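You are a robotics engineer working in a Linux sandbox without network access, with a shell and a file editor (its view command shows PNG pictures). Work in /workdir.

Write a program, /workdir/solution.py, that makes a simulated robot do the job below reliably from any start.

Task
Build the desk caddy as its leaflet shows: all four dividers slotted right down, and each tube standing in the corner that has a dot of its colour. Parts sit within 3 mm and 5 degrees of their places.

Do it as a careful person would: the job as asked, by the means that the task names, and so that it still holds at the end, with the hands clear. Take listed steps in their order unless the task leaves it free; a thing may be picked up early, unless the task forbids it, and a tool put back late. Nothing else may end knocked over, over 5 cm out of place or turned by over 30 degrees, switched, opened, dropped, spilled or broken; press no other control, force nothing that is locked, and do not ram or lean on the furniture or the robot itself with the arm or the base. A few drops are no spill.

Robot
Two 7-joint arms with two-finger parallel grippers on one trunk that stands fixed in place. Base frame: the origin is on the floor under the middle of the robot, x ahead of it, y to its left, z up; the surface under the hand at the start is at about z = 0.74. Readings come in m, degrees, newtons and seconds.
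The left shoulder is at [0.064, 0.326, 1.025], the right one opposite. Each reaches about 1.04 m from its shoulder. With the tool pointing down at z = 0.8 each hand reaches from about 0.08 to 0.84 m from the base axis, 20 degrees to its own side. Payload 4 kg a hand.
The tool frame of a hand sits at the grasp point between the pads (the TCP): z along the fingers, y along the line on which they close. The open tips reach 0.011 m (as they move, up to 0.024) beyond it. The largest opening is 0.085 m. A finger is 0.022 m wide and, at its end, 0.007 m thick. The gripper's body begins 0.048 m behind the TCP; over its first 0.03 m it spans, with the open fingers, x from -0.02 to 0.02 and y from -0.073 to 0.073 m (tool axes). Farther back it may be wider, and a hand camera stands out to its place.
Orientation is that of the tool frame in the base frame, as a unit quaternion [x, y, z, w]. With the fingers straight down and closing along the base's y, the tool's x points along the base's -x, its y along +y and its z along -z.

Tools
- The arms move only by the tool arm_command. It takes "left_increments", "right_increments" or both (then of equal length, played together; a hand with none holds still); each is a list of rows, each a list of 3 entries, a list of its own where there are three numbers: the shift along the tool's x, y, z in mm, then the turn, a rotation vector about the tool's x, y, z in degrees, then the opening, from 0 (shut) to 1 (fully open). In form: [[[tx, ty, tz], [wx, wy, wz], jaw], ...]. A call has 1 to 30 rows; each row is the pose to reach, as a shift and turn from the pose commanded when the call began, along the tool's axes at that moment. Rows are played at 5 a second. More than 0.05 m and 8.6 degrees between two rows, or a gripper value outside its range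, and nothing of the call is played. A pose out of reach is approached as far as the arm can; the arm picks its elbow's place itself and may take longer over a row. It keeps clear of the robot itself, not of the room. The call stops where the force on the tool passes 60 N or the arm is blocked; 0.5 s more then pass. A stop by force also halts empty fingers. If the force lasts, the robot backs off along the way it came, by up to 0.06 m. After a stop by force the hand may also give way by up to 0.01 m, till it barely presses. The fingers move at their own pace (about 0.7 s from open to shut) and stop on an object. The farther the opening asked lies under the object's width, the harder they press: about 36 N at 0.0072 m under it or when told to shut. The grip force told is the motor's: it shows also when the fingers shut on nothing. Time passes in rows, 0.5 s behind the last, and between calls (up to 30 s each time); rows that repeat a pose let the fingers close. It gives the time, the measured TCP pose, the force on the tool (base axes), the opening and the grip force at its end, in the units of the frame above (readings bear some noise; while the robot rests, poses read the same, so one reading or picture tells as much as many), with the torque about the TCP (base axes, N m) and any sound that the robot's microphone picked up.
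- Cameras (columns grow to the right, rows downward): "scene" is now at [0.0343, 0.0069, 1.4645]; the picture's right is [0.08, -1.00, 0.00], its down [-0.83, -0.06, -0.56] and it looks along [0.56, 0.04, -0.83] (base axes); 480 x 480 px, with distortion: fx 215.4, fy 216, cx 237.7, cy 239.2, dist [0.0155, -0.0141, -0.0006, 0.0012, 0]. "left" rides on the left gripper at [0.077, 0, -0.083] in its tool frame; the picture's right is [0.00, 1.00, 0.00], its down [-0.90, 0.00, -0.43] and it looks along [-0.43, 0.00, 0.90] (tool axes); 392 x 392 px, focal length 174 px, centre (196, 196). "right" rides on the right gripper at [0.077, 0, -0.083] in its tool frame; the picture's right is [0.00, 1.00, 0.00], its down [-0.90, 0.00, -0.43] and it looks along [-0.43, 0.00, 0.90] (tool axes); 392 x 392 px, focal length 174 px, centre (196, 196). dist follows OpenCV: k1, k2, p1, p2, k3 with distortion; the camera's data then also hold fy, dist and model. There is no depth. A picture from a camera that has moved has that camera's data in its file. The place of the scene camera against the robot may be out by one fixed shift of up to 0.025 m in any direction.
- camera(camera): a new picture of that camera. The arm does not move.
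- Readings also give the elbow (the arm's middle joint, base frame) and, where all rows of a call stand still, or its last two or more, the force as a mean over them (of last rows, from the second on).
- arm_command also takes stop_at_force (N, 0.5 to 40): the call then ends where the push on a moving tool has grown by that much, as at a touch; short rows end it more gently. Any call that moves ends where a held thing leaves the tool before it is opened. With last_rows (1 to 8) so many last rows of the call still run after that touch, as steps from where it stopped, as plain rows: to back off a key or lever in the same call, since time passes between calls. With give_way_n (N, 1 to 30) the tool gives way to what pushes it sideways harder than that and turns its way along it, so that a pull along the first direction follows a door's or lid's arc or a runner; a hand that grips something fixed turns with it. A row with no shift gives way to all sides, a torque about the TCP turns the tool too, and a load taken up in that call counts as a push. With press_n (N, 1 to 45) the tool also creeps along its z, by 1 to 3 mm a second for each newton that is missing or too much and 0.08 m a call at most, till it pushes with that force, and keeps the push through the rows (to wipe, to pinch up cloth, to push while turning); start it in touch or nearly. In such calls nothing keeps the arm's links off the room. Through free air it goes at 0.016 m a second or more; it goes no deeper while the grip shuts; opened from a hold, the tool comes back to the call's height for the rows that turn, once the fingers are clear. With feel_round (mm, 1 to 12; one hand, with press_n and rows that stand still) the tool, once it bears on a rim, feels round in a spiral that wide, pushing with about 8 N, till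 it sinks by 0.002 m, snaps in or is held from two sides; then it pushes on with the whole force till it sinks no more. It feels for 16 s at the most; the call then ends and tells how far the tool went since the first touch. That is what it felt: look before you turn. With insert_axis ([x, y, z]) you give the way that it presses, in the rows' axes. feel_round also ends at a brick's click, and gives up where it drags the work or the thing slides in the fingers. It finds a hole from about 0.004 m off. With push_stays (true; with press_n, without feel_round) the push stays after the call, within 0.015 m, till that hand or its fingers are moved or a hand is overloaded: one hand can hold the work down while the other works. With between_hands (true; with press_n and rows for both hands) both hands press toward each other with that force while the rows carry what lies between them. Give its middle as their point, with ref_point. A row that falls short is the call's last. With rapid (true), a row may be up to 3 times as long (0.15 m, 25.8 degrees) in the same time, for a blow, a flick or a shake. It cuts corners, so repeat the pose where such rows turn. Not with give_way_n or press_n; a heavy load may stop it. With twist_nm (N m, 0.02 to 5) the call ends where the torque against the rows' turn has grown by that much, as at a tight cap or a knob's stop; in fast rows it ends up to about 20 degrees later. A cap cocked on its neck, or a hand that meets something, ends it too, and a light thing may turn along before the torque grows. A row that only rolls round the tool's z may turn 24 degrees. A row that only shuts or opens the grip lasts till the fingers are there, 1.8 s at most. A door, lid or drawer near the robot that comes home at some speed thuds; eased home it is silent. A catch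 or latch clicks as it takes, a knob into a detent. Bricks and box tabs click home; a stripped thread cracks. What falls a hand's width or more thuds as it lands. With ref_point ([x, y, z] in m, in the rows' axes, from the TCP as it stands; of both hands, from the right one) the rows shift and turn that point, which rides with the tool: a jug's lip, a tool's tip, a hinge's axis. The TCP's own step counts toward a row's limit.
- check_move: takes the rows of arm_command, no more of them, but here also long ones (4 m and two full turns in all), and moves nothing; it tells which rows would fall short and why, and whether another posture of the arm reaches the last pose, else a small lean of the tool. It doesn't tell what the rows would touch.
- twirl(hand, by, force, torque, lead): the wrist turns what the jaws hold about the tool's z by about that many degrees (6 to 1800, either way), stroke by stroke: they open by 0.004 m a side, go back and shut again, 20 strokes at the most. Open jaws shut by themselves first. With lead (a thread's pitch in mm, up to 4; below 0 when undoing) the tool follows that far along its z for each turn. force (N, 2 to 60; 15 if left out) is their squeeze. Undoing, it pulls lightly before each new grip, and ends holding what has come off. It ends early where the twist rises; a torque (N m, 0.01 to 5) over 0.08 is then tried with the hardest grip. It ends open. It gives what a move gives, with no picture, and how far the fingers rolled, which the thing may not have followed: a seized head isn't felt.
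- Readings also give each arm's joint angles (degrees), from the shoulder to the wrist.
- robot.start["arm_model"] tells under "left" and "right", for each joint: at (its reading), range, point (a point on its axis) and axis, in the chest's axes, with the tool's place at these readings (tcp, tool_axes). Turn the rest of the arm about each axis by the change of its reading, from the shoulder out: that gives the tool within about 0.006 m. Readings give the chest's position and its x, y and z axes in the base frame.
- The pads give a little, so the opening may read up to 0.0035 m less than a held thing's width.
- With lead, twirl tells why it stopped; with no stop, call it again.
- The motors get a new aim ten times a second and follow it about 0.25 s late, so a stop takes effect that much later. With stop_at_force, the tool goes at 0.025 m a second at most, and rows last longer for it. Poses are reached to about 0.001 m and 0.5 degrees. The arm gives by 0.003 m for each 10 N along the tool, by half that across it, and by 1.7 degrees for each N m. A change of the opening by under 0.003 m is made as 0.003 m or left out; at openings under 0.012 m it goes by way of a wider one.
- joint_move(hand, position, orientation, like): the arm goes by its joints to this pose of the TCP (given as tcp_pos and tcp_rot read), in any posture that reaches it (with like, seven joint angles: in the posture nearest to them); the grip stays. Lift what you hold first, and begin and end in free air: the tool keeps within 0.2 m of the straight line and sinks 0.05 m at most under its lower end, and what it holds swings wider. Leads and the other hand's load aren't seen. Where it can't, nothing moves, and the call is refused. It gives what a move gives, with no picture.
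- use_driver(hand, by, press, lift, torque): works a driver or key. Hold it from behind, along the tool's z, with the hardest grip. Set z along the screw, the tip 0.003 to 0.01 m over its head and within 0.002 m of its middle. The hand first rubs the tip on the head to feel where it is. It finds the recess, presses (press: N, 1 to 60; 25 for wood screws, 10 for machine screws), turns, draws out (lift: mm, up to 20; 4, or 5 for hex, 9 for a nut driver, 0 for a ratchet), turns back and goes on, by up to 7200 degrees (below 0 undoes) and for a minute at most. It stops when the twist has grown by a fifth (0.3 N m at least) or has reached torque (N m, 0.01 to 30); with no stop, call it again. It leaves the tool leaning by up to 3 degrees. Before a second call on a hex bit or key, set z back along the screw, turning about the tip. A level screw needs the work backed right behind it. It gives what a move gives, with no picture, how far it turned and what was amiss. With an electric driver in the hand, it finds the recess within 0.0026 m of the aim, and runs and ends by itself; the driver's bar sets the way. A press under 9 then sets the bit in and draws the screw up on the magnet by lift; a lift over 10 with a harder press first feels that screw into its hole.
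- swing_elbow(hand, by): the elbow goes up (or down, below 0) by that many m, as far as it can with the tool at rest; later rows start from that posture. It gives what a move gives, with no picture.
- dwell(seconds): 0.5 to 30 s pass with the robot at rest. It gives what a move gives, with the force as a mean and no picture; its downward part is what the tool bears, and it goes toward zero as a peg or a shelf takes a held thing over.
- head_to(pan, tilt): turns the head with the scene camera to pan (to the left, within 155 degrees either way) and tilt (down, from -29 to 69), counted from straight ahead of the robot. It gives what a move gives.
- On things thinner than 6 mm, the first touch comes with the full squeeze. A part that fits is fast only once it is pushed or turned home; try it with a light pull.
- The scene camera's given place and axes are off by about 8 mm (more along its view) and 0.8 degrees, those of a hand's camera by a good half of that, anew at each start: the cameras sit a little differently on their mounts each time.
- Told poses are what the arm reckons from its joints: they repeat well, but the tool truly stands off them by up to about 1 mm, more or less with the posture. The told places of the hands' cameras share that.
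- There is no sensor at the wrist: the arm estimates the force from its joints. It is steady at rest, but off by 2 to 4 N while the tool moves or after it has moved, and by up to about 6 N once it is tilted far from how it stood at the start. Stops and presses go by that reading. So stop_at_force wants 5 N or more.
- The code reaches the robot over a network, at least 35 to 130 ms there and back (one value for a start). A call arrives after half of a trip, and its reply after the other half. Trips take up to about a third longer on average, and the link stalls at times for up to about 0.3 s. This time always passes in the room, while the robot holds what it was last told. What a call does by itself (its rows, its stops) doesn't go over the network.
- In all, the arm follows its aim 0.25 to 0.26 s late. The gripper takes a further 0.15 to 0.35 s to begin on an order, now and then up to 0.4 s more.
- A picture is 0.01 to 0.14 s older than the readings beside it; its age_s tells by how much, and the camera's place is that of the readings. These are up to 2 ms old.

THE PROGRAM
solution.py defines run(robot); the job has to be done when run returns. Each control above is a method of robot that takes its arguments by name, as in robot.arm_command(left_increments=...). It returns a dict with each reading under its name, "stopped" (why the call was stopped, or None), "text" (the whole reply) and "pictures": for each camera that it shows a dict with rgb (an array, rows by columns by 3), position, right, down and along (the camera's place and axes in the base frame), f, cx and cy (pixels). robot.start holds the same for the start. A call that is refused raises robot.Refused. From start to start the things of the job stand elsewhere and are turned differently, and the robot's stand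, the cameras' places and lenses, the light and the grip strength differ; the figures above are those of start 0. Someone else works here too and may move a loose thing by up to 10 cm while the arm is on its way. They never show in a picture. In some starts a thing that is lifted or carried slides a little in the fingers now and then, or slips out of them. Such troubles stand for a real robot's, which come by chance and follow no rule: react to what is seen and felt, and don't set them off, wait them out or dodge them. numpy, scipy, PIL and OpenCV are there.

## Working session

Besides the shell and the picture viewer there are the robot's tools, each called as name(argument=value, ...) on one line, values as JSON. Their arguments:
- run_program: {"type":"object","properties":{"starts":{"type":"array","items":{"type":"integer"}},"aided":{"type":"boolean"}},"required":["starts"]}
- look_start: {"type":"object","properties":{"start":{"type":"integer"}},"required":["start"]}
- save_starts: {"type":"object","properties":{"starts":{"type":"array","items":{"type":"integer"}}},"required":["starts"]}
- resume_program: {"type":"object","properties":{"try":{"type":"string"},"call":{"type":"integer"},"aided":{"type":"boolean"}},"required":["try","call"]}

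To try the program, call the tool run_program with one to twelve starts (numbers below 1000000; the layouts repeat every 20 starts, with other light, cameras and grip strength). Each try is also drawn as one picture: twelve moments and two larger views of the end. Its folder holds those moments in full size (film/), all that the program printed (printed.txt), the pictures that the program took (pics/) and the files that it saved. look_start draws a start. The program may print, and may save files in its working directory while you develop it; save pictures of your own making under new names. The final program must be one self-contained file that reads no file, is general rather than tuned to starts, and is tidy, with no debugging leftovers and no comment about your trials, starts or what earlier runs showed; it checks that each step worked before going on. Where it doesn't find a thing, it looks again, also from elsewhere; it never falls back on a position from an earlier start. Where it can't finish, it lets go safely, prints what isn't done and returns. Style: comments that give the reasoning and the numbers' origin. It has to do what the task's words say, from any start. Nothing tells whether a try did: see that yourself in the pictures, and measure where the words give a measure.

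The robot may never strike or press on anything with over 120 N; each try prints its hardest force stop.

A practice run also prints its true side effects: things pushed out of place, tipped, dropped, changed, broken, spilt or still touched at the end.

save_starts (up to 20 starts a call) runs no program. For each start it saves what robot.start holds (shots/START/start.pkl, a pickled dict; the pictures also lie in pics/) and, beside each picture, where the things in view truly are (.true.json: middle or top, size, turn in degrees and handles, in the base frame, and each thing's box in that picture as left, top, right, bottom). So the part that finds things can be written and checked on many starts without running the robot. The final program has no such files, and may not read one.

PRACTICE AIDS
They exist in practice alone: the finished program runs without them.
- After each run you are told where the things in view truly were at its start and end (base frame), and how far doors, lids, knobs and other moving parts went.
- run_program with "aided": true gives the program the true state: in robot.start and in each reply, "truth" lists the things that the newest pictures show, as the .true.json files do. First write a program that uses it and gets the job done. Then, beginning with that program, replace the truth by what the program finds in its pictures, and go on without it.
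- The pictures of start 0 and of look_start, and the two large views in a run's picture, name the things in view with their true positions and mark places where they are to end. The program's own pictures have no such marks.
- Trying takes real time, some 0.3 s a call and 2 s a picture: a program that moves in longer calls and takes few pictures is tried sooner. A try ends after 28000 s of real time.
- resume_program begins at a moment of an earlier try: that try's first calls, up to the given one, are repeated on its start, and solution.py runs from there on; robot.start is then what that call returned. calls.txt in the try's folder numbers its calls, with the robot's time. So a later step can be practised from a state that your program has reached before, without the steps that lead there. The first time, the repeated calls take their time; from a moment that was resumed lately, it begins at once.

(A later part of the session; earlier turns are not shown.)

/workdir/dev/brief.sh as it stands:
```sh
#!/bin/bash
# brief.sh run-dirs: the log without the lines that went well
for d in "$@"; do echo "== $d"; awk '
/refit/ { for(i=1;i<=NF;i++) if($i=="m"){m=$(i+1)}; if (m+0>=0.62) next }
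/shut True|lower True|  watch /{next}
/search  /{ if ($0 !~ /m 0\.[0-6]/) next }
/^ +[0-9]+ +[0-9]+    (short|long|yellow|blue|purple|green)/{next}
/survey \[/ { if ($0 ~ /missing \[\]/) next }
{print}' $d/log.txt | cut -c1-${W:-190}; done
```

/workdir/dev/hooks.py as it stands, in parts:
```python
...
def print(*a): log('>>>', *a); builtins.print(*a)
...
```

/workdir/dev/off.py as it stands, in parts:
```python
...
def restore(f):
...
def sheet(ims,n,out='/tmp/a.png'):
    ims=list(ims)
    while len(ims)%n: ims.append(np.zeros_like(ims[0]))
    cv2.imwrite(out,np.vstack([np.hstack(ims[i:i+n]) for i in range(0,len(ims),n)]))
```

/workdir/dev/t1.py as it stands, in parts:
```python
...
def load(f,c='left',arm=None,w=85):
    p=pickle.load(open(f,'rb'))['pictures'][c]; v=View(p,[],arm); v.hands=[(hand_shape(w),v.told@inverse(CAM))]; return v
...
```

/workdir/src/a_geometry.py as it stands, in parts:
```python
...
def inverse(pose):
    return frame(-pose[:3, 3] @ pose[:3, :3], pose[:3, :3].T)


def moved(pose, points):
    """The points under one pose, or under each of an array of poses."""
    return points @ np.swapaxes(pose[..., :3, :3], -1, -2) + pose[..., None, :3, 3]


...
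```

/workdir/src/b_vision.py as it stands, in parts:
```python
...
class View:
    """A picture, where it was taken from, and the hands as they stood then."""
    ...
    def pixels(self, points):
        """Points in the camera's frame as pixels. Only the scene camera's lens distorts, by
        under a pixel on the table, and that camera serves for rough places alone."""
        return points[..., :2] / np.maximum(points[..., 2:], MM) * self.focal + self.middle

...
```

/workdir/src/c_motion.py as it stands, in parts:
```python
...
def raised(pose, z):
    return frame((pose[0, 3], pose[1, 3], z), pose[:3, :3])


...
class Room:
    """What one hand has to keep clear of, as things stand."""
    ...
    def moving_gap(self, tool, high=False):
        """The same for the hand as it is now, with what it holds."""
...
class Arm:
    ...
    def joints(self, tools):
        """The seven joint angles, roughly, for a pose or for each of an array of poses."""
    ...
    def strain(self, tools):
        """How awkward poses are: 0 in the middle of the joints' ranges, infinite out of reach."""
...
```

```bash
cd /workdir && W=260 dev/brief.sh runs/016_start11 runs/016_start7
```

```text
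== runs/016_start11
   56    2     swing left [-12.  29. -31.  92.  17.  63. 112.] [ -5.  28. -20.  92.  10.  62. 117.] 1.1 s None
   67    3     swing left [ 25.  41.  40.  70. -25.  77. -92.] [  14.   38.   17.   70.  -11.   74. -102.] 1.6 s None
   92    3     swing right [  9.  57. -32.  54.  -1.  60.  66.] [ 16.  54. -13.  54. -20.  62.  75.] 1.6 s None
  116    5     swing right [ 25.  44.  54.  71. -35.  81. -80.] [  8.  38.  18.  70. -11.  74. -95.] 2.0 s None
  121   12 PLAN short divider 1 left  cost 0.0 [541.5 405.4 793.8] h90 tilt(0,1) insert [651.6  96.3 797.5] h0 tilt(0,0)
  167   13     touch left [-0.6  0.3  8.5] (9,) {} [-0.2, 2.1, 1.1]
  172   13 PLAN short divider 2 left  cost 0.0 [601.6 405.  793.7] h90 tilt(0,1) insert [651.5 144.7 797.5] h0 tilt(0,0)
  212   15     touch left [-0.6  0.2  8.3] (9,) {} [-1.0, 0.9, 1.6]
  217   15 PLAN short divider 3 left  cost 0.0 [661.2 405.4 793.9] h90 tilt(-0,-1) insert [651.4 193.1 797.5] h0 tilt(0,0)
  256   16     touch left [0.1 0.1 8.1] (9,) {} [-0.4, 3.0, 0.7]
  261   17 PLAN long divider left  cost 0.0 [733.1 405.2 845.1] h90 tilt(0,-2) insert [651.5 144.7 848.5] h-90 tilt(0,0)
  309   18     touch left [-0.  -0.2  8.1] (9,) {} [1.0, 2.2, 1.4]
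  315   19 PLAN yellow tube right  cost 0.0 [ 737.  -208.7  827.1] h7 tilt(2,-15) insert [675.3  70.1 830.2] h75 tilt(14,-4)
  323   22     swing right [ 84.  43.  44.  79.  19.  38. 111.] [ 84.  43.  44.  79.  19.  38. 111.] 0.9 s None
  332   22     swing right [ 49.  28.  75.  95. -27.  78.  30.] [20. 16. 28. 94. -8. 72.  9.] 2.4 s None
  336   22     swing left [  75.   41.   32.  107.   51.   39. -123.] [  59.   38.    8.  107.   65.   50. -134.] 1.6 s None
  375   23     touch right [-1.7 -0.4  8. ] (9,) {} [0.2, 0.1, 0.5]
  381   23     refit inspect d22 yellow tube m 0.58 n 106 [-0.7  0.3  0.3  0.3 -0.8  0. ] err [-1.   1.5 -0.1] rel [-0.6 -0.1 -0.1] yaw 101.0 tilt 0 (fit 75.0 0.6)
  381   24 PLAN blue tube left  cost 0.0 [747.1 -59.8 827.1] h-27 tilt(-14,-27) insert [675.6 221.3 829.4] h-90 tilt(-30,-0)
  386   24     swing left [-40.  25. -57.  92.  21.  75. -20.] [-26.  19. -34.  92.  11.  72. -10.] 1.6 s None
  397   24     swing left [ 14.  44. -35.  58.  28.  66. -15.] [ 22.  40. -15.  59.  12.  62.  -6.] 1.5 s None
  412   25 >>> Setback: the right hand was held up: out of reach
  412   25        ([0.7479, -0.0597, 0.8472], array([-3.,  3.,  1.]), array([ 26.,  58.,  -9.,  59.,  16.,  34., -13.])) ([0.5372, -0.0772, 0.9497], array([0., 2., 1.]), array([ 38.,  29.,  14.,  88.,  -5.,  53., -16.]))
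  420   25    no route right [ 471.5 -335.  1020.6] h-0 tilt(0,-0) [570.9 147.8 894.2] h-0 tilt(-0,-20) d25
  420   26    no route right [ 471.5 -335.  1020.6] h-0 tilt(0,-0) [581.3 122.4 906.6] h45 tilt(21,-21) d26
  420   26    no route right [ 471.5 -335.  1020.6] h-0 tilt(0,-0) [587.3 113.4 915.5] h15 tilt(5,-19) d27
  420   26    no view right [0.68 0.22 0.82] (np.float64(-138.10118102103434), 55, 0.2)
  429   26     swing left [-17.  64. -42.  48.   7.  81.  97.] [-10.  60. -17.  48. -14.  81. 108.] 1.6 s None
  445   27     touch left [-4.1 -0.2  6.9] (9,) {} [-2.3, 3.1, 2.7]
  451   28 PLAN purple tube left  cost 0.0 [582.7 -37.1 819.8] h-39 tilt(-0,-0) insert [627.4  72.  822.5] h15 tilt(0,0)
  472   29    no route right [ 469.8 -334.8 1020. ] h0 tilt(0,-0) [502.1  -4.6 894.6] h-0 tilt(-0,-30) d32
  472   30    no route right [ 469.8 -334.8 1020. ] h0 tilt(0,-0) [490.4 -13.5 916. ] h-0 tilt(-0,-30) d33
  472   31    no route right [ 469.8 -334.8 1020. ] h0 tilt(0,-0) [500.8  38.  910.8] h15 tilt(13,-48) d34
  472   31    no view right [0.63 0.07 0.82] (np.float64(-144.34707922681505), 55, 0.2)
  494   32     touch left [-0.7 -0.4  8.5] (9,) {} [-1.2, 1.6, 0.8]
  499   33 PLAN green tube left  cost 0.0 [ 613.7 -192.3  818.8] h-42 tilt(-10,-11) insert [625.1 217.2 822.2] h0 tilt(0,-15)
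  504   33     swing right [  88.   48.   38.   96.   43.   26. -102.] [  70.   44.    7.   95.   71.   42. -121.] 2.0 s None
  510   34    no route left [ 547.5 -128.3 1010.5] h-45 tilt(-14,-14) [ 603.  -183.1  872. ] h-42 tilt(-10,-11) d38
  510   34 >>> Setback: the left hand finds no clear way
  510   34        ([0.5494, -0.1291, 1.0102], array([-1.,  3.,  2.]), array([45., 38.,  5., 63., -5., 60.,  5.])) ([0.5047, 0.1249, 0.8952], array([-1.,  2.,  2.]), array([  70.,   44.,    8.,   95.,   71.,   42., -121.]))
  510   35 PLAN green tube left  cost 0.0 [ 614.5 -191.7  818.9] h-72 tilt(-14,-5) insert [625.1 217.2 822.2] h0 tilt(0,-15)
  516   36    no route left [ 589.6 -102.8 1010.5] h-75 tilt(-19,-5) [ 610.  -178.4  872. ] h-72 tilt(-14,-5) d40
  516   36 >>> Setback: the left hand finds no clear way
  516   36        ([0.5913, -0.1029, 1.0101], array([-0.,  4.,  1.]), array([30., 44., -8., 52., -8., 70., 41.])) ([0.5047, 0.1249, 0.8951], array([-2.,  2.,  2.]), array([  70.,   44.,    8.,   95.,   71.,   42., -121.]))
  516   38 PLAN green tube right  cost 0.0 [ 612.5 -196.7  818. ] h48 tilt(23,-20) insert [623.2 217.2 821.4] h0 tilt(0,-30)
  516   42    no view left [0.63 0.22 0.82] (np.float64(168.27150118596984), 55, 0.2)
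  534   43     swing right [-17.  45. -62.  66.  38.  88.   8.] [ -2.  35. -25.  67.  14.  81.  24.] 2.0 s None
  539   43     swing right [-28.  26. -40.  94.  -5.  43.  45.] [-22.  24. -30.  94. -12.  44.  51.] 1.1 s None
  543   43     swing right [-22.  38. -31. 107. -11.  19.  58.] [ -2.  33.  -2. 108. -51.  28.  92.] 2.2 s None
  551   47    no view left [0.63 0.22 0.82] (np.float64(168.27150118596984), 55, 0.2)
  564   48     swing right [ 90.  60.  64.  75. -36.  50. -35.] [ 71.  48.  18.  74.  17.  45. -71.] 2.8 s None
  567   53    no view left [0.63 0.22 0.82] (np.float64(168.27150118596984), 55, 0.2)
  592   54     touch right [-26.    0.7  34.3] (9,) {} [-2.7, 1.4, 1.0]
  597   54     touch right [-14.8  -0.1  19.1] (9,) {} [-2.8, 3.2, 1.7]
  597   54     lower False from [0.1 0.7] to [ 0.2 -0.2 16.2] [-2.8, 3.2, 1.7] [-0.35, 0.24, -0.18] q [ 63.  64.  20.  53.  17.  44. -68.]
  601   54     refit line_up d47 green tube m 0.34 n 26 [ 2.5 -0.5  7.   0.4 -6.3 -0. ] err [ 4.7  1.8 -9.4] rel [ 8.1  1.1 -9.4] yaw -17.0 tilt 24 (fit 0.1 6.8)
  601   54 >>> Setback: the green tube has shifted in the right hand
  601   54        ([0.4721, 0.335, 1.0205], array([-1.,  2.,  1.]), array([11., 16., 15., 93., -4., 72.,  6.])) ([0.6236, 0.2158, 0.875], array([-1.,  1.,  2.]), array([ 62.,  61.,  20.,  51.,  17.,  48., -65.]))
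  608   57    no route left [ 470.5  335.2 1170.2] h-0 tilt(-0,-0) [511.8 186.1 922.7] h15 tilt(13,-48) d48
  608   62    no route left [ 470.5  335.2 1170.2] h-0 tilt(-0,-0) [529.1 257.7 934.7] h-75 tilt(-48,-13) d49
  608   63    no view left [0.63 0.22 0.85] (np.float64(-146.7038706756709), 32, 0.23)
  608   66    no route left [ 470.5  335.2 1170.2] h-0 tilt(-0,-0) [692.3 302.4 957.2] h-75 tilt(-19,-5) d50
  608   69    no route left [ 470.5  335.2 1170.2] h-0 tilt(-0,-0) [688.1 334.9 992.6] h-75 tilt(-10,-3) d51
  608   70    no view left [0.63 0.22 0.85] (np.float64(-56.70387067567092), 32, 0.23)
  608   71    no route left [ 470.5  335.2 1170.2] h-0 tilt(-0,-0) [680.  328.7 967. ] h-75 tilt(-10,-3) d52
  608   72    no route left [ 470.5  335.2 1170.2] h-0 tilt(-0,-0) [688.1 334.9 992.6] h-75 tilt(-10,-3) d53
  608   73    no route left [ 470.5  335.2 1170.2] h-0 tilt(-0,-0) [712.2 273.  977.2] h-75 tilt(-29,-8) d54
  608   73    no view left [0.63 0.22 0.85] (np.float64(33.29612932432908), 32, 0.23)
  631   73    shell moved d55 [651.5 144.7 749.    0.    0.    0.1] [654.5 145.5 749.    0.    0.   -0.8] err [-0.5  1.5  0. ] rel [0. 0. 0.] yaw -91.0 tilt 0 (fit -0.8 0.0)
  642   76     swing left [ 106.   31.   64.  130. -153.  -19.   90.] [  78.   21.   23.  129. -118.  -34.   54.] 2.5 s None
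  643   82    no view left [0.53 0.15 0.77] (np.float64(-66.86478945351357), 32, 0.23)
  660   88     swing left [ -52.   49.  -74.  119. -171.  -45.   84.] [ -52.   48.  -72.  118. -173.  -45.   86.] 1.0 s None
  663   88     swing left [ -41.   67.  -75.   76. -156.  -74.   84.] [ -37.   58.  -56.   77. -175.  -70.   98.] 1.5 s None
  665   88     swing left [ -37.   59.  -57.   78. -173.  -70.   97.] [ -36.   58.  -55.   78. -175.  -69.   99.] 1.0 s None
  670   89     swing left [ -50.   53.  -74.  111. -162.  -41.   66.] [ -48.   49.  -69.  111. -171.  -40.   75.] 1.2 s None
  671   90     search d56 green tube 3 ('m 0.29 n 9', array([ 873. ,   -4.2,  766.2,   12.9,    1.4, -179.4]), 'err [ 246.  -220.2 -289.8] rel [ 246.5 -221.7 -289.8] yaw -17.0 tilt 24 (fit -179.9 8.3)')
  671   92    no route left [453.  175.8 917.2] h90 tilt(-40,-0) [779.1 158.4 933.6] h-60 tilt(-43,-25) d57
  671   92    no route left [453.  175.8 917.2] h90 tilt(-40,-0) [754.7 204.2 906. ] h-90 tilt(-40,0) d58
  671   92    no view left [ 0.87 -0.    0.77] (np.float64(-157.64749399844663), 32, 0.23)
  671   94    no route left [453.  175.8 917.2] h90 tilt(-40,-0) [779.1 158.4 933.6] h-60 tilt(-43,-25) d59
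  671   95    no route left [453.  175.8 917.2] h90 tilt(-40,-0) [754.7 204.2 906. ] h-90 tilt(-40,0) d60
  671   95    no view left [ 0.87 -0.    0.77] (np.float64(-67.64749399844665), 32, 0.23)
  671   96    no route left [453.  175.8 917.2] h90 tilt(-40,-0) [779.1 158.4 933.6] h-60 tilt(-43,-25) d61
  671   97    no route left [453.  175.8 917.2] h90 tilt(-40,-0) [754.7 204.2 906. ] h-90 tilt(-40,0) d62
  671   97    no view left [ 0.87 -0.    0.77] (np.float64(22.35250600155335), 32, 0.23)
  671   97    no route left [453.  175.8 917.2] h90 tilt(-40,-0) [779.1 158.4 933.6] h-60 tilt(-43,-25) d63
  671   99    no route left [453.  175.8 917.2] h90 tilt(-40,-0) [754.7 204.2 906. ] h-90 tilt(-40,0) d64
  671   99    no view left [ 0.87 -0.    0.77] (np.float64(112.35250600155335), 32, 0.23)
  671  102    no route left [453.  175.8 917.2] h90 tilt(-40,-0) [741.7 183.7 927.8] h105 tilt(-39,-10) d65
  671  104    no route left [453.  175.8 917.2] h90 tilt(-40,-0) [716.6 277.3 936.9] h-75 tilt(-19,-5) d66
  671  104    no route left [453.  175.8 917.2] h90 tilt(-40,-0) [804.6 230.8 936.8] h120 tilt(-35,-20) d67
  671  104    no view left [0.75 0.15 0.77] (np.float64(-150.30591609405346), 32, 0.23)
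  671  106    no route left [453.  175.8 917.2] h90 tilt(-40,-0) [727.2 237.8 906.5] h-75 tilt(-29,-8) d68
  671  108    no route left [453.  175.8 917.2] h90 tilt(-40,-0) [716.6 277.3 936.9] h-75 tilt(-19,-5) d69
  671  108    no route left [453.  175.8 917.2] h90 tilt(-40,-0) [751.8 203.3 908.2] h-90 tilt(-40,0) d70
  671  109    no view left [0.75 0.15 0.77] (np.float64(-60.30591609405346), 32, 0.23)
  671  109    no route left [453.  175.8 917.2] h90 tilt(-40,-0) [741.7 183.7 927.8] h105 tilt(-39,-10) d71
  671  110    no route left [453.  175.8 917.2] h90 tilt(-40,-0) [726.9 238.9 905.6] h105 tilt(-39,-10) d72
  671  111    no route left [453.  175.8 917.2] h90 tilt(-40,-0) [722.3 255.9 908.4] h105 tilt(-19,-5) d73
  671  111    no view left [0.75 0.15 0.77] (np.float64(29.69408390594654), 32, 0.23)
  671  112    no route left [453.  175.8 917.2] h90 tilt(-40,-0) [741.7 183.7 927.8] h105 tilt(-39,-10) d74
  671  113    no route left [453.  175.8 917.2] h90 tilt(-40,-0) [719.1 268.  908.6] h-75 tilt(-19,-5) d75
  671  113    no route left [453.  175.8 917.2] h90 tilt(-40,-0) [775.  261.9 957.9] h135 tilt(-28,-28) d76
  671  114    no view left [0.75 0.15 0.77] (np.float64(119.69408390594654), 32, 0.23)
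  699  114     swing left [ -43.   36.  -63.  107. -151.  -53.   44.] [ -30.   27.  -39.  107. -170.  -48.   63.] 1.6 s None
  707  115     swing left [ -33.   52.  -63.   79. -138.  -85.  150.] [ -15.   39.  -21.   80. -167.  -73.  172.] 2.2 s None
  712  115     swing left [ -32.   52.  -45.   69. -161.  -84.  128.] [ -24.   47.  -24.   69. -176.  -82.  138.] 1.5 s None
  718  115     swing left [ -47.   30.  -42.  108. -175.  -37.   52.] [ -47.   30.  -42.  108. -175.  -37.   52.] 0.9 s None
  719  116     search d77 green tube 4 ('m 0.21 n 144', array([637.3, 224.9, 738.2, -57.4,  11. , 144.4]), 'err [  11.3    8.9 -317.8] rel [  11.9    7.4 -317.8] yaw -17.0 tilt 24 (fit 153.1 43.0)')
  727  117 >>> Setback: the left hand was held up: out of reach
  727  117        ([0.6371, 0.4083, 0.911], array([-1.,  2.,  1.]), array([ -37.,   79., -107.,   75.,  -90., -106.,  175.])) ([0.6237, 0.2168, 1.0662], array([-2.,  2.,  1.]), array([ 58.,  56.,  17.,  24.,  14.,  76., -52.]))
  739  119    no route left [ 468.6  334.5 1019.9] h0 tilt(0,-0) [511.8 186.1 922.7] h15 tilt(13,-48) d78
  739  125    no route left [ 468.6  334.5 1019.9] h0 tilt(0,-0) [529.1 257.7 934.7] h-75 tilt(-48,-13) d79
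  739  127    no view left [0.63 0.22 0.85] (np.float64(-146.7038706756709), 32, 0.23)
  739  131    no route left [ 468.6  334.5 1019.9] h0 tilt(0,-0) [692.3 302.4 957.2] h-75 tilt(-19,-5) d80
  739  134    no route left [ 468.6  334.5 1019.9] h0 tilt(0,-0) [688.1 334.9 992.6] h-75 tilt(-10,-3) d81
  739  136    no view left [0.63 0.22 0.85] (np.float64(-56.70387067567092), 32, 0.23)
  739  137    no route left [ 468.6  334.5 1019.9] h0 tilt(0,-0) [680.  328.7 967. ] h-75 tilt(-10,-3) d82
  739  138    no route left [ 468.6  334.5 1019.9] h0 tilt(0,-0) [688.1 334.9 992.6] h-75 tilt(-10,-3) d83
  739  139    no route left [ 468.6  334.5 1019.9] h0 tilt(0,-0) [712.2 273.  977.2] h-75 tilt(-29,-8) d84
  739  139    no view left [0.63 0.22 0.85] (np.float64(33.29612932432908), 32, 0.23)
  766  139     swing left [-47.  39. -30. 106. -48.  44. 121.] [-31.  36.  -6. 106. -62.  55. 131.] 1.6 s None
  778  143     swing left [ 106.   31.   63.  130. -153.  -19.   90.] [  68.   20.   10.  128. -115.  -39.   51.] 2.8 s None
  779  150    no view left [0.53 0.15 0.77] (np.float64(-66.86478945351357), 32, 0.23)
  798  157     swing left [ -51.   46.  -71.  119. -175.  -44.   89.] [ -51.   46.  -71.  119. -175.  -44.   90.] 0.8 s None
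  801  157     swing left [ -41.   68.  -76.   77. -155.  -74.   83.] [ -37.   57.  -56.   77. -175.  -70.   98.] 1.6 s None
  803  157     swing left [ -37.   59.  -56.   78. -173.  -69.   98.] [ -36.   58.  -55.   78. -175.  -69.   99.] 1.0 s None
  808  158     swing left [ -50.   54.  -75.  111. -161.  -41.   66.] [ -49.   50.  -69.  111. -171.  -40.   75.] 1.2 s None
  809  159     search d85 green tube 3 ('m 0.34 n 19', array([869.7,  -4. , 770. , -16.8,   0.5, 179.2]), 'err [ 248.7 -220.  -285. ] rel [ 249.3 -221.5 -285. ] yaw -12.0 tilt 16 (fit 180.0 10.7)')
  809  161    no route left [452.9 176.  917.3] h90 tilt(-40,-0) [806.  227.  909.7] h-45 tilt(-28,-28) d86
  809  161    no view left [ 0.87 -0.    0.77] (np.float64(-157.71466780029073), 32, 0.23)
  809  163    no route left [452.9 176.  917.3] h90 tilt(-40,-0) [835.9 208.  918.1] h-45 tilt(-35,-35) d87
  809  163    no view left [ 0.87 -0.    0.77] (np.float64(-67.71466780029073), 32, 0.23)
  809  164    no route left [452.9 176.  917.3] h90 tilt(-40,-0) [835.9 208.  918.1] h-45 tilt(-35,-35) d88
  809  165    no view left [ 0.87 -0.    0.77] (np.float64(22.28533219970928), 32, 0.23)
  809  166    no route left [452.9 176.  917.3] h90 tilt(-40,-0) [806.  227.  909.7] h-45 tilt(-28,-28) d89
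  809  166    no view left [ 0.87 -0.    0.77] (np.float64(112.28533219970927), 32, 0.23)
  809  169    no route left [452.9 176.  917.3] h90 tilt(-40,-0) [741.7 183.7 927.8] h105 tilt(-39,-10) d90
  809  170    no route left [452.9 176.  917.3] h90 tilt(-40,-0) [716.6 277.3 936.9] h-75 tilt(-19,-5) d91
  809  171    no route left [452.9 176.  917.3] h90 tilt(-40,-0) [804.6 230.8 936.8] h120 tilt(-35,-20) d92
  809  171    no view left [0.75 0.15 0.77] (np.float64(-150.30591609405346), 32, 0.23)
  809  173    no route left [452.9 176.  917.3] h90 tilt(-40,-0) [727.2 237.8 906.5] h-75 tilt(-29,-8) d93
  809  175    no route left [452.9 176.  917.3] h90 tilt(-40,-0) [716.6 277.3 936.9] h-75 tilt(-19,-5) d94
  809  177    no route left [452.9 176.  917.3] h90 tilt(-40,-0) [751.8 203.3 908.2] h-90 tilt(-40,0) d95
  809  177    no view left [0.75 0.15 0.77] (np.float64(-60.30591609405346), 32, 0.23)
  809  178    no route left [452.9 176.  917.3] h90 tilt(-40,-0) [741.7 183.7 927.8] h105 tilt(-39,-10) d96
  809  179    no route left [452.9 176.  917.3] h90 tilt(-40,-0) [726.9 238.9 905.6] h105 tilt(-39,-10) d97
  809  180    no route left [452.9 176.  917.3] h90 tilt(-40,-0) [722.3 255.9 908.4] h105 tilt(-19,-5) d98
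  809  180    no view left [0.75 0.15 0.77] (np.float64(29.69408390594654), 32, 0.23)
  809  181    no route left [452.9 176.  917.3] h90 tilt(-40,-0) [741.7 183.7 927.8] h105 tilt(-39,-10) d99
  809  183    no route left [452.9 176.  917.3] h90 tilt(-40,-0) [719.1 268.  908.6] h-75 tilt(-19,-5) d100
  809  184    no route left [452.9 176.  917.3] h90 tilt(-40,-0) [775.  261.9 957.9] h135 tilt(-28,-28) d101
  809  184    no view left [0.75 0.15 0.77] (np.float64(119.69408390594654), 32, 0.23)
  839  185     swing left [ -43.   36.  -63.  107. -151.  -53.   44.] [ -30.   27.  -39.  107. -171.  -48.   64.] 1.7 s None
  847  186     swing left [ -33.   53.  -64.   79. -138.  -85.  149.] [ -17.   40.  -25.   80. -164.  -74.  170.] 2.1 s None
  852  186     swing left [ -33.   53.  -48.   68. -159.  -85.  126.] [ -27.   48.  -31.   69. -171.  -83.  134.] 1.5 s None
  858  186     swing left [ -57.   37.  -59.  108. -156.  -40.   35.] [ -48.   30.  -43.  108. -174.  -37.   52.] 1.5 s None
  859  188     search d102 green tube 4 ('m 0.26 n 67', array([638.1, 209.8, 734. , -53.1,  30.2, 138.7]), 'err [  17.1   -6.2 -321. ] rel [  17.7   -7.7 -321. ] yaw -12.0 tilt 16 (fit 154.9 46.0)')
  868  191     swing left [ -47.   45.  -60.  110. -150.  -17.   24.] [ -44.   41.  -54.  110. -171.  -14.   43.] 1.7 s None
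  869  196    no route left [597.4 250.5 913.6] h135 tilt(-28,-28) [706.8 334.2 905.9] h-75 tilt(-10,-3) d103
  869  197    no route left [597.4 250.5 913.6] h135 tilt(-28,-28) [726.7 284.9 903.7] h105 tilt(-19,-5) d104
  879  198     swing left [ -39.   66.  -71.   67. -149.  -73.   74.] [ -32.   55.  -44.   67. -175.  -69.   91.] 1.8 s None
  884  198     swing left [ -20.   70.  -63.   40. -153.  -82.   77.] [ -15.   64.  -39.   41. -176.  -79.   86.] 1.6 s None
  885  199    no route left [726.3 227.3 907.3] h90 tilt(-30,0) [609.3 259.7 913.5] h120 tilt(-35,-20) d105
  890  200     swing left [ -53.   65.  -78.   90. -154.  -62.   71.] [ -49.   53.  -60.   90. -175.  -58.   89.] 1.6 s None
  891  201     search d106 green tube 4 ('m 0.18 n 30', array([920.1, 243.2, 813.4,  24. ,  61. , -22.3]), 'err [ 299.1   27.2 -241.6] rel [ 299.7   25.7 -241.6] yaw -13.0 tilt 16 (fit -13.5 65.1)')
  898  201     swing left [ -34.   58.  -69.   77. -121.  -72.  145.] [ -14.   41.  -20.   78. -164.  -54.  172.] 2.4 s None
  902  201     swing left [ -16.   49.  -30.   64. -154.  -62.  167.] [ -13.   48.  -23.   64. -160.  -61.  170.] 1.1 s None
  905  201 >>> Setback: the left hand was held up: out of reach
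  905  201        ([0.7042, 0.442, 0.9023], array([-0.,  2., -1.]), array([ -29.,   78., -100.,   46.,  -92., -105.,  176.])) ([0.6235, 0.2164, 1.0659], array([-1.,  1.,  0.]), array([ 58.,  57.,  17.,  23.,  14.,  77., -52.]))
  919  204    no route left [ 468.6  334.8 1020.3] h0 tilt(-0,-0) [511.8 186.1 922.7] h15 tilt(13,-48) d107
  919  210    no route left [ 468.6  334.8 1020.3] h0 tilt(-0,-0) [529.1 257.7 934.7] h-75 tilt(-48,-13) d108
  919  212    no view left [0.63 0.22 0.85] (np.float64(-146.7038706756709), 32, 0.23)
  919  216    no route left [ 468.6  334.8 1020.3] h0 tilt(-0,-0) [692.3 302.4 957.2] h-75 tilt(-19,-5) d109
  919  218    no route left [ 468.6  334.8 1020.3] h0 tilt(-0,-0) [688.1 334.9 992.6] h-75 tilt(-10,-3) d110
  919  219    no view left [0.63 0.22 0.85] (np.float64(-56.70387067567092), 32, 0.23)
  919  220    no route left [ 468.6  334.8 1020.3] h0 tilt(-0,-0) [680.  328.7 967. ] h-75 tilt(-10,-3) d111
  919  221    no route left [ 468.6  334.8 1020.3] h0 tilt(-0,-0) [688.1 334.9 992.6] h-75 tilt(-10,-3) d112
  919  221    no route left [ 468.6  334.8 1020.3] h0 tilt(-0,-0) [712.2 273.  977.2] h-75 tilt(-29,-8) d113
  919  222    no view left [0.63 0.22 0.85] (np.float64(33.29612932432908), 32, 0.23)
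  945  222     swing left [-47.  39. -30. 106. -48.  44. 121.] [-30.  35.  -6. 106. -62.  55. 132.] 1.6 s None
  956  226     swing left [ 105.   30.   62.  130. -150.  -20.   87.] [  90.   23.   39.  129. -126.  -28.   62.] 1.8 s None
  957  233    no view left [0.53 0.15 0.77] (np.float64(-66.86478945351357), 32, 0.23)
  977  240     swing left [ -52.   49.  -74.  119. -170.  -44.   84.] [ -51.   47.  -71.  119. -175.  -44.   89.] 1.1 s None
  981  240     swing left [ -41.   68.  -76.   77. -155.  -74.   83.] [ -37.   58.  -56.   77. -174.  -71.   98.] 1.5 s None
  983  240     swing left [ -37.   58.  -56.   78. -174.  -69.   98.] [ -36.   58.  -54.   78. -175.  -69.   99.] 0.9 s None
  988  242     swing left [ -50.   54.  -75.  111. -161.  -41.   66.] [ -49.   50.  -70.  111. -170.  -40.   75.] 1.2 s None
  989  243     search d114 green tube 3 ('m 0.24 n 25', array([867. ,  -9.1, 769. , -10.9,   3.6, 119.9]), 'err [ 246.  -225.1 -286. ] rel [ 246.5 -226.7 -286. ] yaw -13.0 tilt 16 (fit 120.1 9.5)')
  989  247    no route left [453.  176.  917.3] h90 tilt(-40,-0) [741.7 183.7 927.8] h105 tilt(-39,-10) d115
  989  249    no route left [453.  176.  917.3] h90 tilt(-40,-0) [716.6 277.3 936.9] h-75 tilt(-19,-5) d116
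  989  250    no route left [453.  176.  917.3] h90 tilt(-40,-0) [804.6 230.8 936.8] h120 tilt(-35,-20) d117
  989  250    no view left [0.75 0.15 0.77] (np.float64(-150.30591609405346), 32, 0.23)
  989  252    no route left [453.  176.  917.3] h90 tilt(-40,-0) [727.2 237.8 906.5] h-75 tilt(-29,-8) d118
  989  253    no route left [453.  176.  917.3] h90 tilt(-40,-0) [716.6 277.3 936.9] h-75 tilt(-19,-5) d119
  989  254    no route left [453.  176.  917.3] h90 tilt(-40,-0) [751.8 203.3 908.2] h-90 tilt(-40,0) d120
  989  254    no view left [0.75 0.15 0.77] (np.float64(-60.30591609405346), 32, 0.23)
  989  255    no route left [453.  176.  917.3] h90 tilt(-40,-0) [741.7 183.7 927.8] h105 tilt(-39,-10) d121
  989  256    no route left [453.  176.  917.3] h90 tilt(-40,-0) [726.9 238.9 905.6] h105 tilt(-39,-10) d122
  989  257    no route left [453.  176.  917.3] h90 tilt(-40,-0) [722.3 255.9 908.4] h105 tilt(-19,-5) d123
  989  257    no view left [0.75 0.15 0.77] (np.float64(29.69408390594654), 32, 0.23)
  989  258    no route left [453.  176.  917.3] h90 tilt(-40,-0) [741.7 183.7 927.8] h105 tilt(-39,-10) d124
  989  259    no route left [453.  176.  917.3] h90 tilt(-40,-0) [719.1 268.  908.6] h-75 tilt(-19,-5) d125
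  989  260    no route left [453.  176.  917.3] h90 tilt(-40,-0) [775.  261.9 957.9] h135 tilt(-28,-28) d126
  989  260    no view left [0.75 0.15 0.77] (np.float64(119.69408390594654), 32, 0.23)
 1012  261     swing left [ -43.   36.  -63.  106. -151.  -54.   44.] [ -30.   27.  -39.  107. -170.  -49.   63.] 1.6 s None
 1019  261     swing left [ -33.   52.  -63.   79. -138.  -85.  149.] [ -15.   39.  -21.   80. -167.  -74.  172.] 2.2 s None
 1024  262     swing left [ -32.   52.  -44.   68. -161.  -85.  127.] [ -24.   47.  -26.   69. -175.  -83.  138.] 1.5 s None
 1030  262     swing left [ -47.   30.  -42.  109. -175.  -37.   53.] [ -47.   30.  -42.  108. -175.  -37.   53.] 0.9 s None
 1031  263     search d127 green tube 4 ('m 0.29 n 8', array([888.3, 266.6, 787.7,  -1.7,   1.1,  -0. ]), 'err [ 267.3   50.6 -267.3] rel [ 267.8   49.1 -267.3] yaw -13.0 tilt 16 (fit -0.0 2.0)')
 1037  263     swing left [ -25.   62.  -56.   60. -153.  -44.   33.] [ -22.   57.  -44.   61. -170.  -41.   43.] 1.6 s None
 1044  264 >>> Setback: the left hand was held up: out of reach
 1044  264        ([0.8589, 0.2789, 0.9093], array([-2.,  1.,  4.]), array([-20.,  80., -98.,  43., -95., -72., 175.])) ([0.6235, 0.2164, 1.066], array([-1.,  2.,  0.]), array([ 58.,  57.,  17.,  23.,  14.,  77., -52.]))
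 1059  264 Traceback (most recent call last):
  File "solution.py", line 2068, in run
    try: _run(robot)
         ~~~~^^^^^^^
  File "solution.py", line 1938, in run
    job.finish()
    ~~~~~~~~~~^^
  File "solution.py", line 1929, in finish
    self.attempt(self.deliver, arm, 2)
    ~~~~~~~~~~~~^^^^^^^^^^^^^^^^^^^^^^
  File "solution.py", line 1903, in attempt
    step(*arguments)
    ~~~~^^^^^^^^^^^^
  File "solution.py", line 1757, in deliver
    for _, action, goals in self.stages(part)[first_stage:]:
                            ~~~~~~~~~~~^^^^^^
  File "solution.py", line 1572, in stages
    spots = self.free_spots(part)
  File "solution.py", line 1562, in free_spots
    merit -= 0.1 * np.linalg.norm(points - part.place, axis=1) + 0.1 * np.abs(points[:, 1])
                                           ^^^^^^^^^^
  File "solution.py", line 150, in place
    return self.pose[:3, 3]
           ~~~~~~~~~^^^^^^^
TypeError: 'NoneType' object is not subscriptable

 1059  264 end
== runs/016_start7
   28    1     swing left [ 28.  44. -33.  73.  34.  68. 100.] [ 38.  40. -13.  74.  20.  63. 109.] 1.6 s None
   43    2     swing left [ 73.  37.  32.  86. -11.  57. -57.] [ 70.  36.  26.  86.  -7.  56. -60.] 1.1 s None
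   48    2     swing left [ 52.  42.  30.  74. -32.  69. -92.] [ 48.  41.  24.  74. -28.  67. -94.] 1.1 s None
   54    2     swing left [  76.   44.   39.   79.    1.   79. -118.] [  66.   41.   20.   79.   12.   80. -127.] 1.5 s None
   84    3     swing right [ -6.  34. -34.  95.  12.  53.  61.] [10. 29. -8. 96. -7. 52. 77.] 1.8 s None
  103   12 PLAN short divider 1 left  cost 0.0 [392.6 203.6 793.7] h-90 tilt(-0,0) insert [ 502.5 -104.7  797.5] h0 tilt(0,0)
  150   14     touch left [-0.5  0.1  8.8] (9,) {} [0.1, 1.3, 2.1]
  155   14 PLAN short divider 2 left  cost 0.0 [452.1 203.2 793.9] h-90 tilt(0,-0) insert [502.4 -56.3 797.5] h0 tilt(0,0)
  184   16     swing left [ 56.  50.  29.  71. -24.  66. -25.] [ 53.  49.  24.  71. -20.  64. -28.] 1.1 s None
  197   16     touch left [-0.4 -0.8  9.5] (9,) {} [1.1, -0.7, 0.3]
  202   16 PLAN short divider 3 left  cost 0.0 [512.  203.5 793.9] h-90 tilt(-0,-1) insert [502.4  -7.9 797.5] h0 tilt(0,0)
  230   17     swing left [ 55.  46.  33.  80. -27.  62. -17.] [ 45.  44.  14.  79. -12.  59. -28.] 1.5 s None
  243   18     touch left [-0.3 -0.2  8.7] (9,) {} [-0.1, 0.9, 1.5]
  249   18 PLAN long divider left  cost 0.0 [584.1 203.7 844.8] h-90 tilt(-0,-2) insert [502.4 -56.3 848.5] h-90 tilt(0,0)
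  259   19     swing right [  87.   36.   32.  101.   14.   56. -112.] [  83.   35.   26.  101.   18.   57. -116.] 1.1 s None
  292   20     touch left [-0.6  0.2  8.1] (9,) {} [1.3, -0.5, 1.0]
  298   21 PLAN yellow tube right  cost 0.0 [ 619.3 -376.4  827.5] h-11 tilt(-0,-0) insert [ 526.7 -128.9  830.5] h-15 tilt(0,0)
  304   22 >>> Setback: the right hand was held up: out of reach
  304   22        ([0.4328, -0.0278, 0.9114], array([12., -9., 16.]), array([ 21.,  26., -16., 109., -24.,  26.,  60.])) ([0.3482, -0.017, 0.9622], array([-15.,  10., -18.]), array([  84.,   30.,   25.,   94.,   18.,   70., -110.]))
  319   22 PLAN yellow tube right  cost 0.0 [ 619.3 -376.4  827.5] h19 tilt(-0,-0) insert [ 526.7 -128.9  830.5] h-15 tilt(0,0)
  360   24     touch right [ 0.3 -0.1  9.2] (9,) {} [0.0, -0.8, -0.1]
  366   25 PLAN blue tube right  cost 0.0 [ 572.9 -246.3  827.2] h11 tilt(-0,0) insert [526.6  16.3 830.5] h30 tilt(0,0)
  404   26     touch right [ 0.3 -0.2  8.4] (9,) {} [1.2, -0.6, 0.9]
  410   27 PLAN purple tube right  cost 0.0 [ 421.6 -234.4  818.9] h18 tilt(-0,-0) insert [ 478.3 -129.   822.5] h15 tilt(0,0)
  423   28     refit fetch d27 purple tube m 0.00 n 66 [-0.1 -0.1  0.   0.1 -0.   0. ] err [11.6 53.4 -0.1] rel [13.2 53.7 -0.1] yaw -41.0 tilt 0 (fit 18.4 0.1)
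  423   28 >>> Setback: the purple tube isn't where it was
  423   28        ([0.338, -0.0868, 0.895], array([-0., -0., -1.]), array([  78.,   35.,    5.,   97.,   35.,   53., -111.])) ([0.4215, -0.234, 0.8745], array([ 0., -0.,  1.]), array([ 12.,  22.,  -3., 115.,   2.,  43.,   1.]))
  448   29     swing right [-15.  24. -36. 109.  18.  52. 105.] [ -7.  22. -25. 109.  12.  51. 111.] 1.2 s None
  449   30     search d28 purple tube 4 ('m 0.85 n 226', array([ 410. , -288.3,  788.9,    0.1,    0. ,    0. ]), 'err [ 0.  -0.3 -0.1] rel [ 1.6  0.  -0.1] yaw -41.0 tilt 0 (fit 0.0 0.1)')
  449   31 PLAN purple tube right  cost 0.0 [ 410.1 -288.4  818.9] h2 tilt(0,0) insert [ 478.3 -129.   822.5] h15 tilt(0,0)
  490   32     touch right [ 0.6  0.4 48.9] (9,) {} [0.8, 0.2, 0.0]
  492   32     touch right [ 0.6  0.4 48. ] (9,) {} [0.0, 0.9, 0.3]
  492   32     lower False from [ 0.3 -0. ] to [ 0.5  0.2 40. ] [0.0, 0.9, 0.3] [0.0, -0.21, 0.03] q [ 23.  34.  -3.  96.   2.  51. -12.]
  510   33     touch right [-0.2  0.7  8.1] (9,) {} [0.4, -0.2, 1.8]
  516   36 PLAN green tube right  cost 0.0 [ 488.6 -476.   766.6] h-85 tilt(-29,-3) insert [471.5  18.  818.5] h165 tilt(-15,-58)
  529   38     swing left [ 23.  29. -44.  99.  23.  61.  60.] [ 35.  24. -25. 100.  12.  58.  70.] 1.5 s None
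  544   38     swing right [  26.   41.   33.  113.   17.   30. -100.] [  12.   38.   12.  113.   40.   36. -121.] 1.8 s None
  564   38     swing right [ 69.  47. -25. 119.  77.  81.  13.] [ 80.  44.  -8. 120.  72.  70.  16.] 1.5 s None
  579   39     touch right [41.4  0.1 24.5] (9,) {} [0.1, 0.6, 1.3]
  586   39     touch right [ 7.3 -0.1  4.7] (9,) {} [0.7, 0.0, 1.1]
  622   40 >>> The caddy is built.
  622   40 end
```

```bash
cd /workdir && cat > /tmp/r.py <<'E'
exec(open('dev/off.py').read())
b,V,d=restore('runs/016_start5/d23_route.pkl')
a=b.arms[0]; goal=d['goal']; room=Room(a)
print(room.moving_gap(a.aim),room.moving_gap(goal),a.jaw)
for z in np.arange(0.88,1.04,0.02):
    p=raised(goal,z); print(round(z,2),a.strain(p[None]),a.joints(p).round(),round(room.moving_gap(p),4))
print(a.joints(a.aim))
E
python3 /tmp/r.py; grep -n "blocked" -B3 runs/016_start2/calls.txt | head -20 | cut -c1-300; ls runs/016_start2 runs/016_start2/film
```

```text
0.03 0.024938805567353665 0.068
0.88 [0.11] [35. 57.  0. 44. -0. 78.  2.] 0.0238
0.9 [0.17] [35. 57.  0. 42. -0. 81.  2.] 0.03
0.92 [0.28] [35. 56.  0. 39. -0. 84.  2.] 0.03
0.94 [0.45] [35. 56.  0. 36. -0. 88.  2.] 0.03
0.96 [0.69] [35. 56.  0. 33. -0. 91.  2.] 0.03
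0.98 [1.06] [35. 56.  0. 28. -0. 95.  2.] 0.03
1.0 [inf] [ 35.  57.   0.  23.  -0. 100.   2.] 0.03
1.02 [inf] [ 35.  59.   0.  15.  -0. 106.   2.] 0.03
1.04 [inf] [ 35.  60.   0.   9.  -0. 111.   2.] 0.03
[36.03 37.7   0.   56.35  0.82 76.2  -5.82]
runs/016_start2:
calls.txt
film
film.png
log.txt
pics
printed.txt
solution.py

runs/016_start2/film:
00_0s.png
01_17s.png
02_37s.png
03_60s.png
04_79s.png
05_100s.png
06_115s.png
07_136s.png
08_163s.png
09_200s.png
10_239s.png
11_279s.png
```

View /workdir/runs/016_start2/film.png

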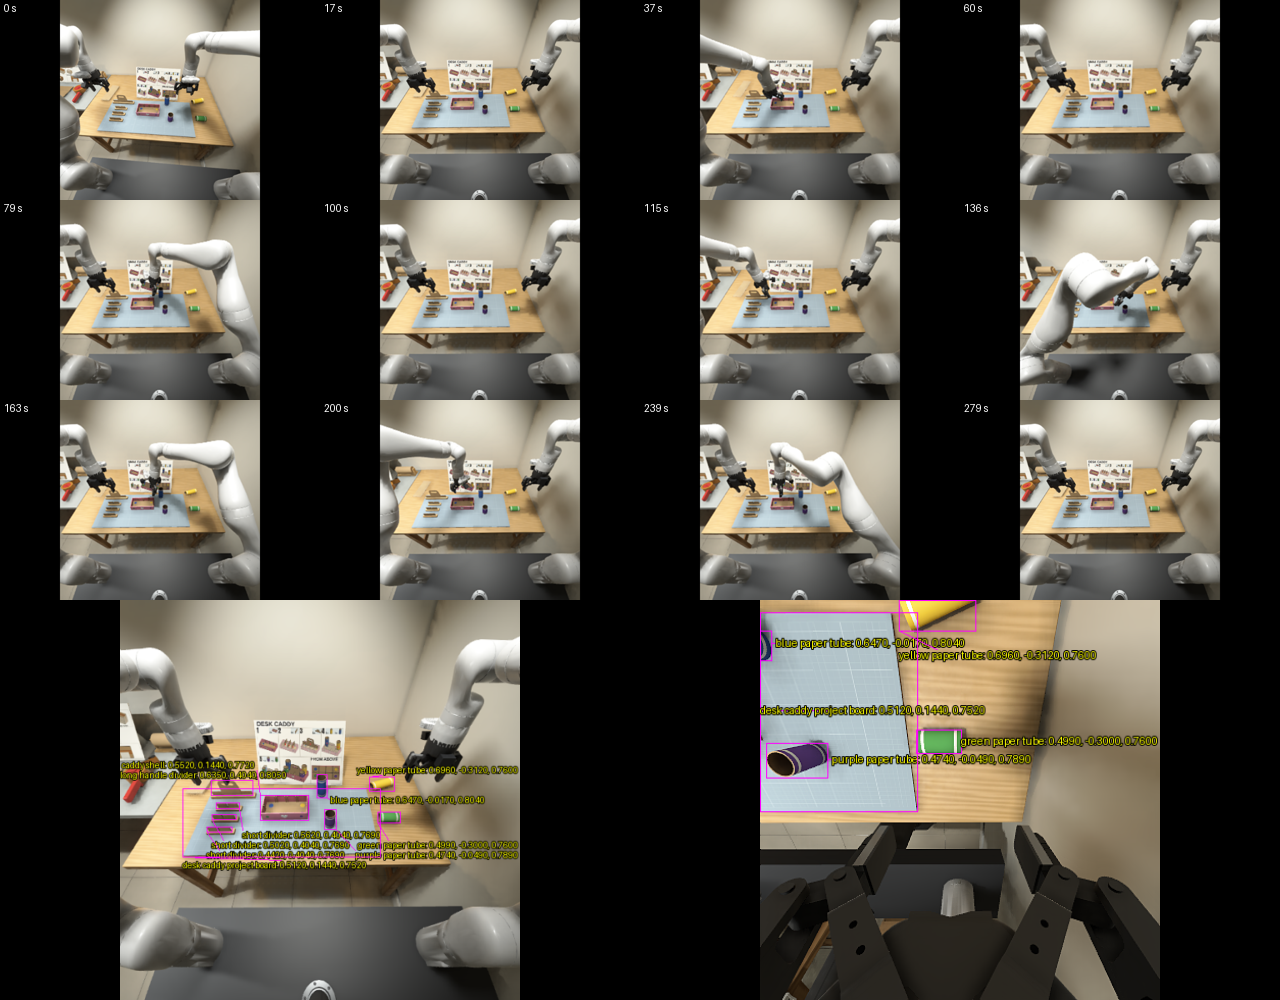

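```bash
cd /workdir && sed -n 52,66p runs/016_start2/calls.txt | cut -c1-250; ls runs/016_start2/pics | sed -n 1,60p | grep png | tr '\n' ' '; python3 - <<'E'
import pickle
s=pickle.load(open('shots/2/start.pkl','rb'))
import json
for k,v in s['arm_model']['right'].items(): print(k,v)
E
```

```text
52 79.6 s dwell
53 79.7 s camera
54 82.6 s arm_command
55 83.7 s dwell
56 83.8 s camera
57 87.2 s arm_command
58 88.3 s dwell
59 88.4 s camera
60 90.2 s arm_command
61 91.4 s joint_move
62 92.7 s arm_command
63 99.6 s joint_move
64 100.7 s head_to
65 100.7 s camera
66 102.1 s dwell
000_left.png 000_right.png 000_scene.png 006_scene.png 008_left.png 010_right.png 014_left.png 018_left.png 021_left.png 025_left.png 028_left.png 032_left.png 037_left.png 040_left.png 044_left.png 049_right.png 053_right.png 056_right.png 060_right.png 065_right.png 069_right.png 072_right.png 080_scene.png 082_left.png 084_right.png 089_left.png 093_left.png 096_left.png 099_left.png 103_left.png at [3.53, 33.23, -34.85, 73.83, 18.69, 78.46, 142.39]
range [[-175.0, 175.0], [-126.0, 126.0], [-175.0, 175.0], [2.0, 145.0], [-175.0, 175.0], [-117.0, 117.0], [-175.0, 175.0]]
point [[0.06, -0.33, -0.1284], [0.0603, -0.3354, 0.0], [0.1758, -0.3346, 0.176], [0.2875, -0.3225, 0.354], [0.446, -0.1929, 0.3145], [0.5282, -0.1294, 0.2934], [0.5283, -0.1293, 0.1259]]
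axis [[0.0, 0.0, 1.0], [-0.0615, 0.9981, 0.0], [-0.5469, -0.0337, -0.8365], [-0.5276, 0.7897, 0.3131], [-0.7766, -0.5977, 0.199], [-0.6101, 0.7924, -0.001], [-0.0015, 0.0002, 1.0]]
slides [False, False, False, False, False, False, False]
tcp [0.5285, -0.1293, -0.0161]
tool_axes [[-1.0, 0.0002, -0.0015], [0.0002, 1.0, -0.0002], [0.0015, -0.0002, -1.0]]
```

```bash
cd /workdir && cat dev/kin.py; ls shots | tr '\n' ' '; ls shots/2 shots/2/pics
```

```text
import numpy as np
from scipy.spatial.transform import Rotation as Rot
def rotv(v):
    a=np.linalg.norm(v)
    if a<1e-12: return np.eye(3)
    k=np.asarray(v)/a; K=np.array([[0,-k[2],k[1]],[k[2],0,-k[0]],[-k[1],k[0],0]])
    return np.eye(3)+np.sin(a)*K+(1-np.cos(a))*K@K
class Kin:
    def __init__(s, start, h):
        m=start['arm_model'][h]; s.q0=np.radians(m['at']); s.rng=np.radians(m['range'])
        c=np.array(start['chest position']); A=np.array(start['chest axes']).T
        s.pt=np.array(m['point'])@A.T+c; s.ax=np.array(m['axis'])@A.T; s.ax/=np.linalg.norm(s.ax,axis=1)[:,None]
        s.p0=A@np.array(m['tcp'])+c; s.R0=A@np.array(m['tool_axes']).T
    def fk(s,q):
        R=np.eye(3); t=np.zeros(3); P=[];Ax=[]
        for i in range(7):
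            P.append(R@s.pt[i]+t); Ax.append(R@s.ax[i])
            Q=rotv(s.ax[i]*(q[i]-s.q0[i])); t=t+R@(s.pt[i]-Q@s.pt[i]); R=R@Q
        return R@s.p0+t, R@s.R0, np.array(P), np.array(Ax)
0 1 10 11 12 13 14 15 16 17 18 19 2 3 4 5 6 7 8 9 shots/2:
pics
start.pkl

shots/2/pics:
000_left.json
000_left.png
000_left.true.json
000_right.json
000_right.png
000_right.true.json
000_scene.json
000_scene.png
000_scene.true.json
```

```bash
cd /workdir && cat > /tmp/w.py <<'E'
exec(open('dev/off.py').read())
ims=[]
for n in ('060','065','069','072'):
    f=f'runs/016_start2/pics/{n}_right'
    j=json.load(open(f+'.json')); im=cv2.imread(f+'.png')
    j['rgb']=im[...,::-1]; v=View(j,[])
    print(n,np.round(j['position'],3),np.round(j['along'],2))
    im=cv2.resize(im,None,fx=1.5,fy=1.5)
    for y,c in ((-0.44,(0,255,0)),(-0.476,(0,0,255)),(-0.52,(255,0,0))):
        P=np.array([(x,y,0.74) for x in np.arange(0.3,1,0.02)]); L=moved(inverse(v.pose),P)
        for p in v.pixels(L[L[:,2]>0.02]): cv2.circle(im,tuple(int(x) for x in np.clip((p+.5)*1.5,-999,999)),2,c,-1)
    ims.append(im)
sheet(ims,2)
E
python3 /tmp/w.py
```

```text
060 [0.53 0.12 1.  ] [-0.19 -0.18 -0.96]
065 [0.56 0.11 1.  ] [ 0.07 -0.26 -0.96]
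069 [0.47 0.16 0.99] [ 0.56 -0.15 -0.81]
072 [ 0.48 -0.19  1.04] [ 0.11 -0.42 -0.9 ]
```

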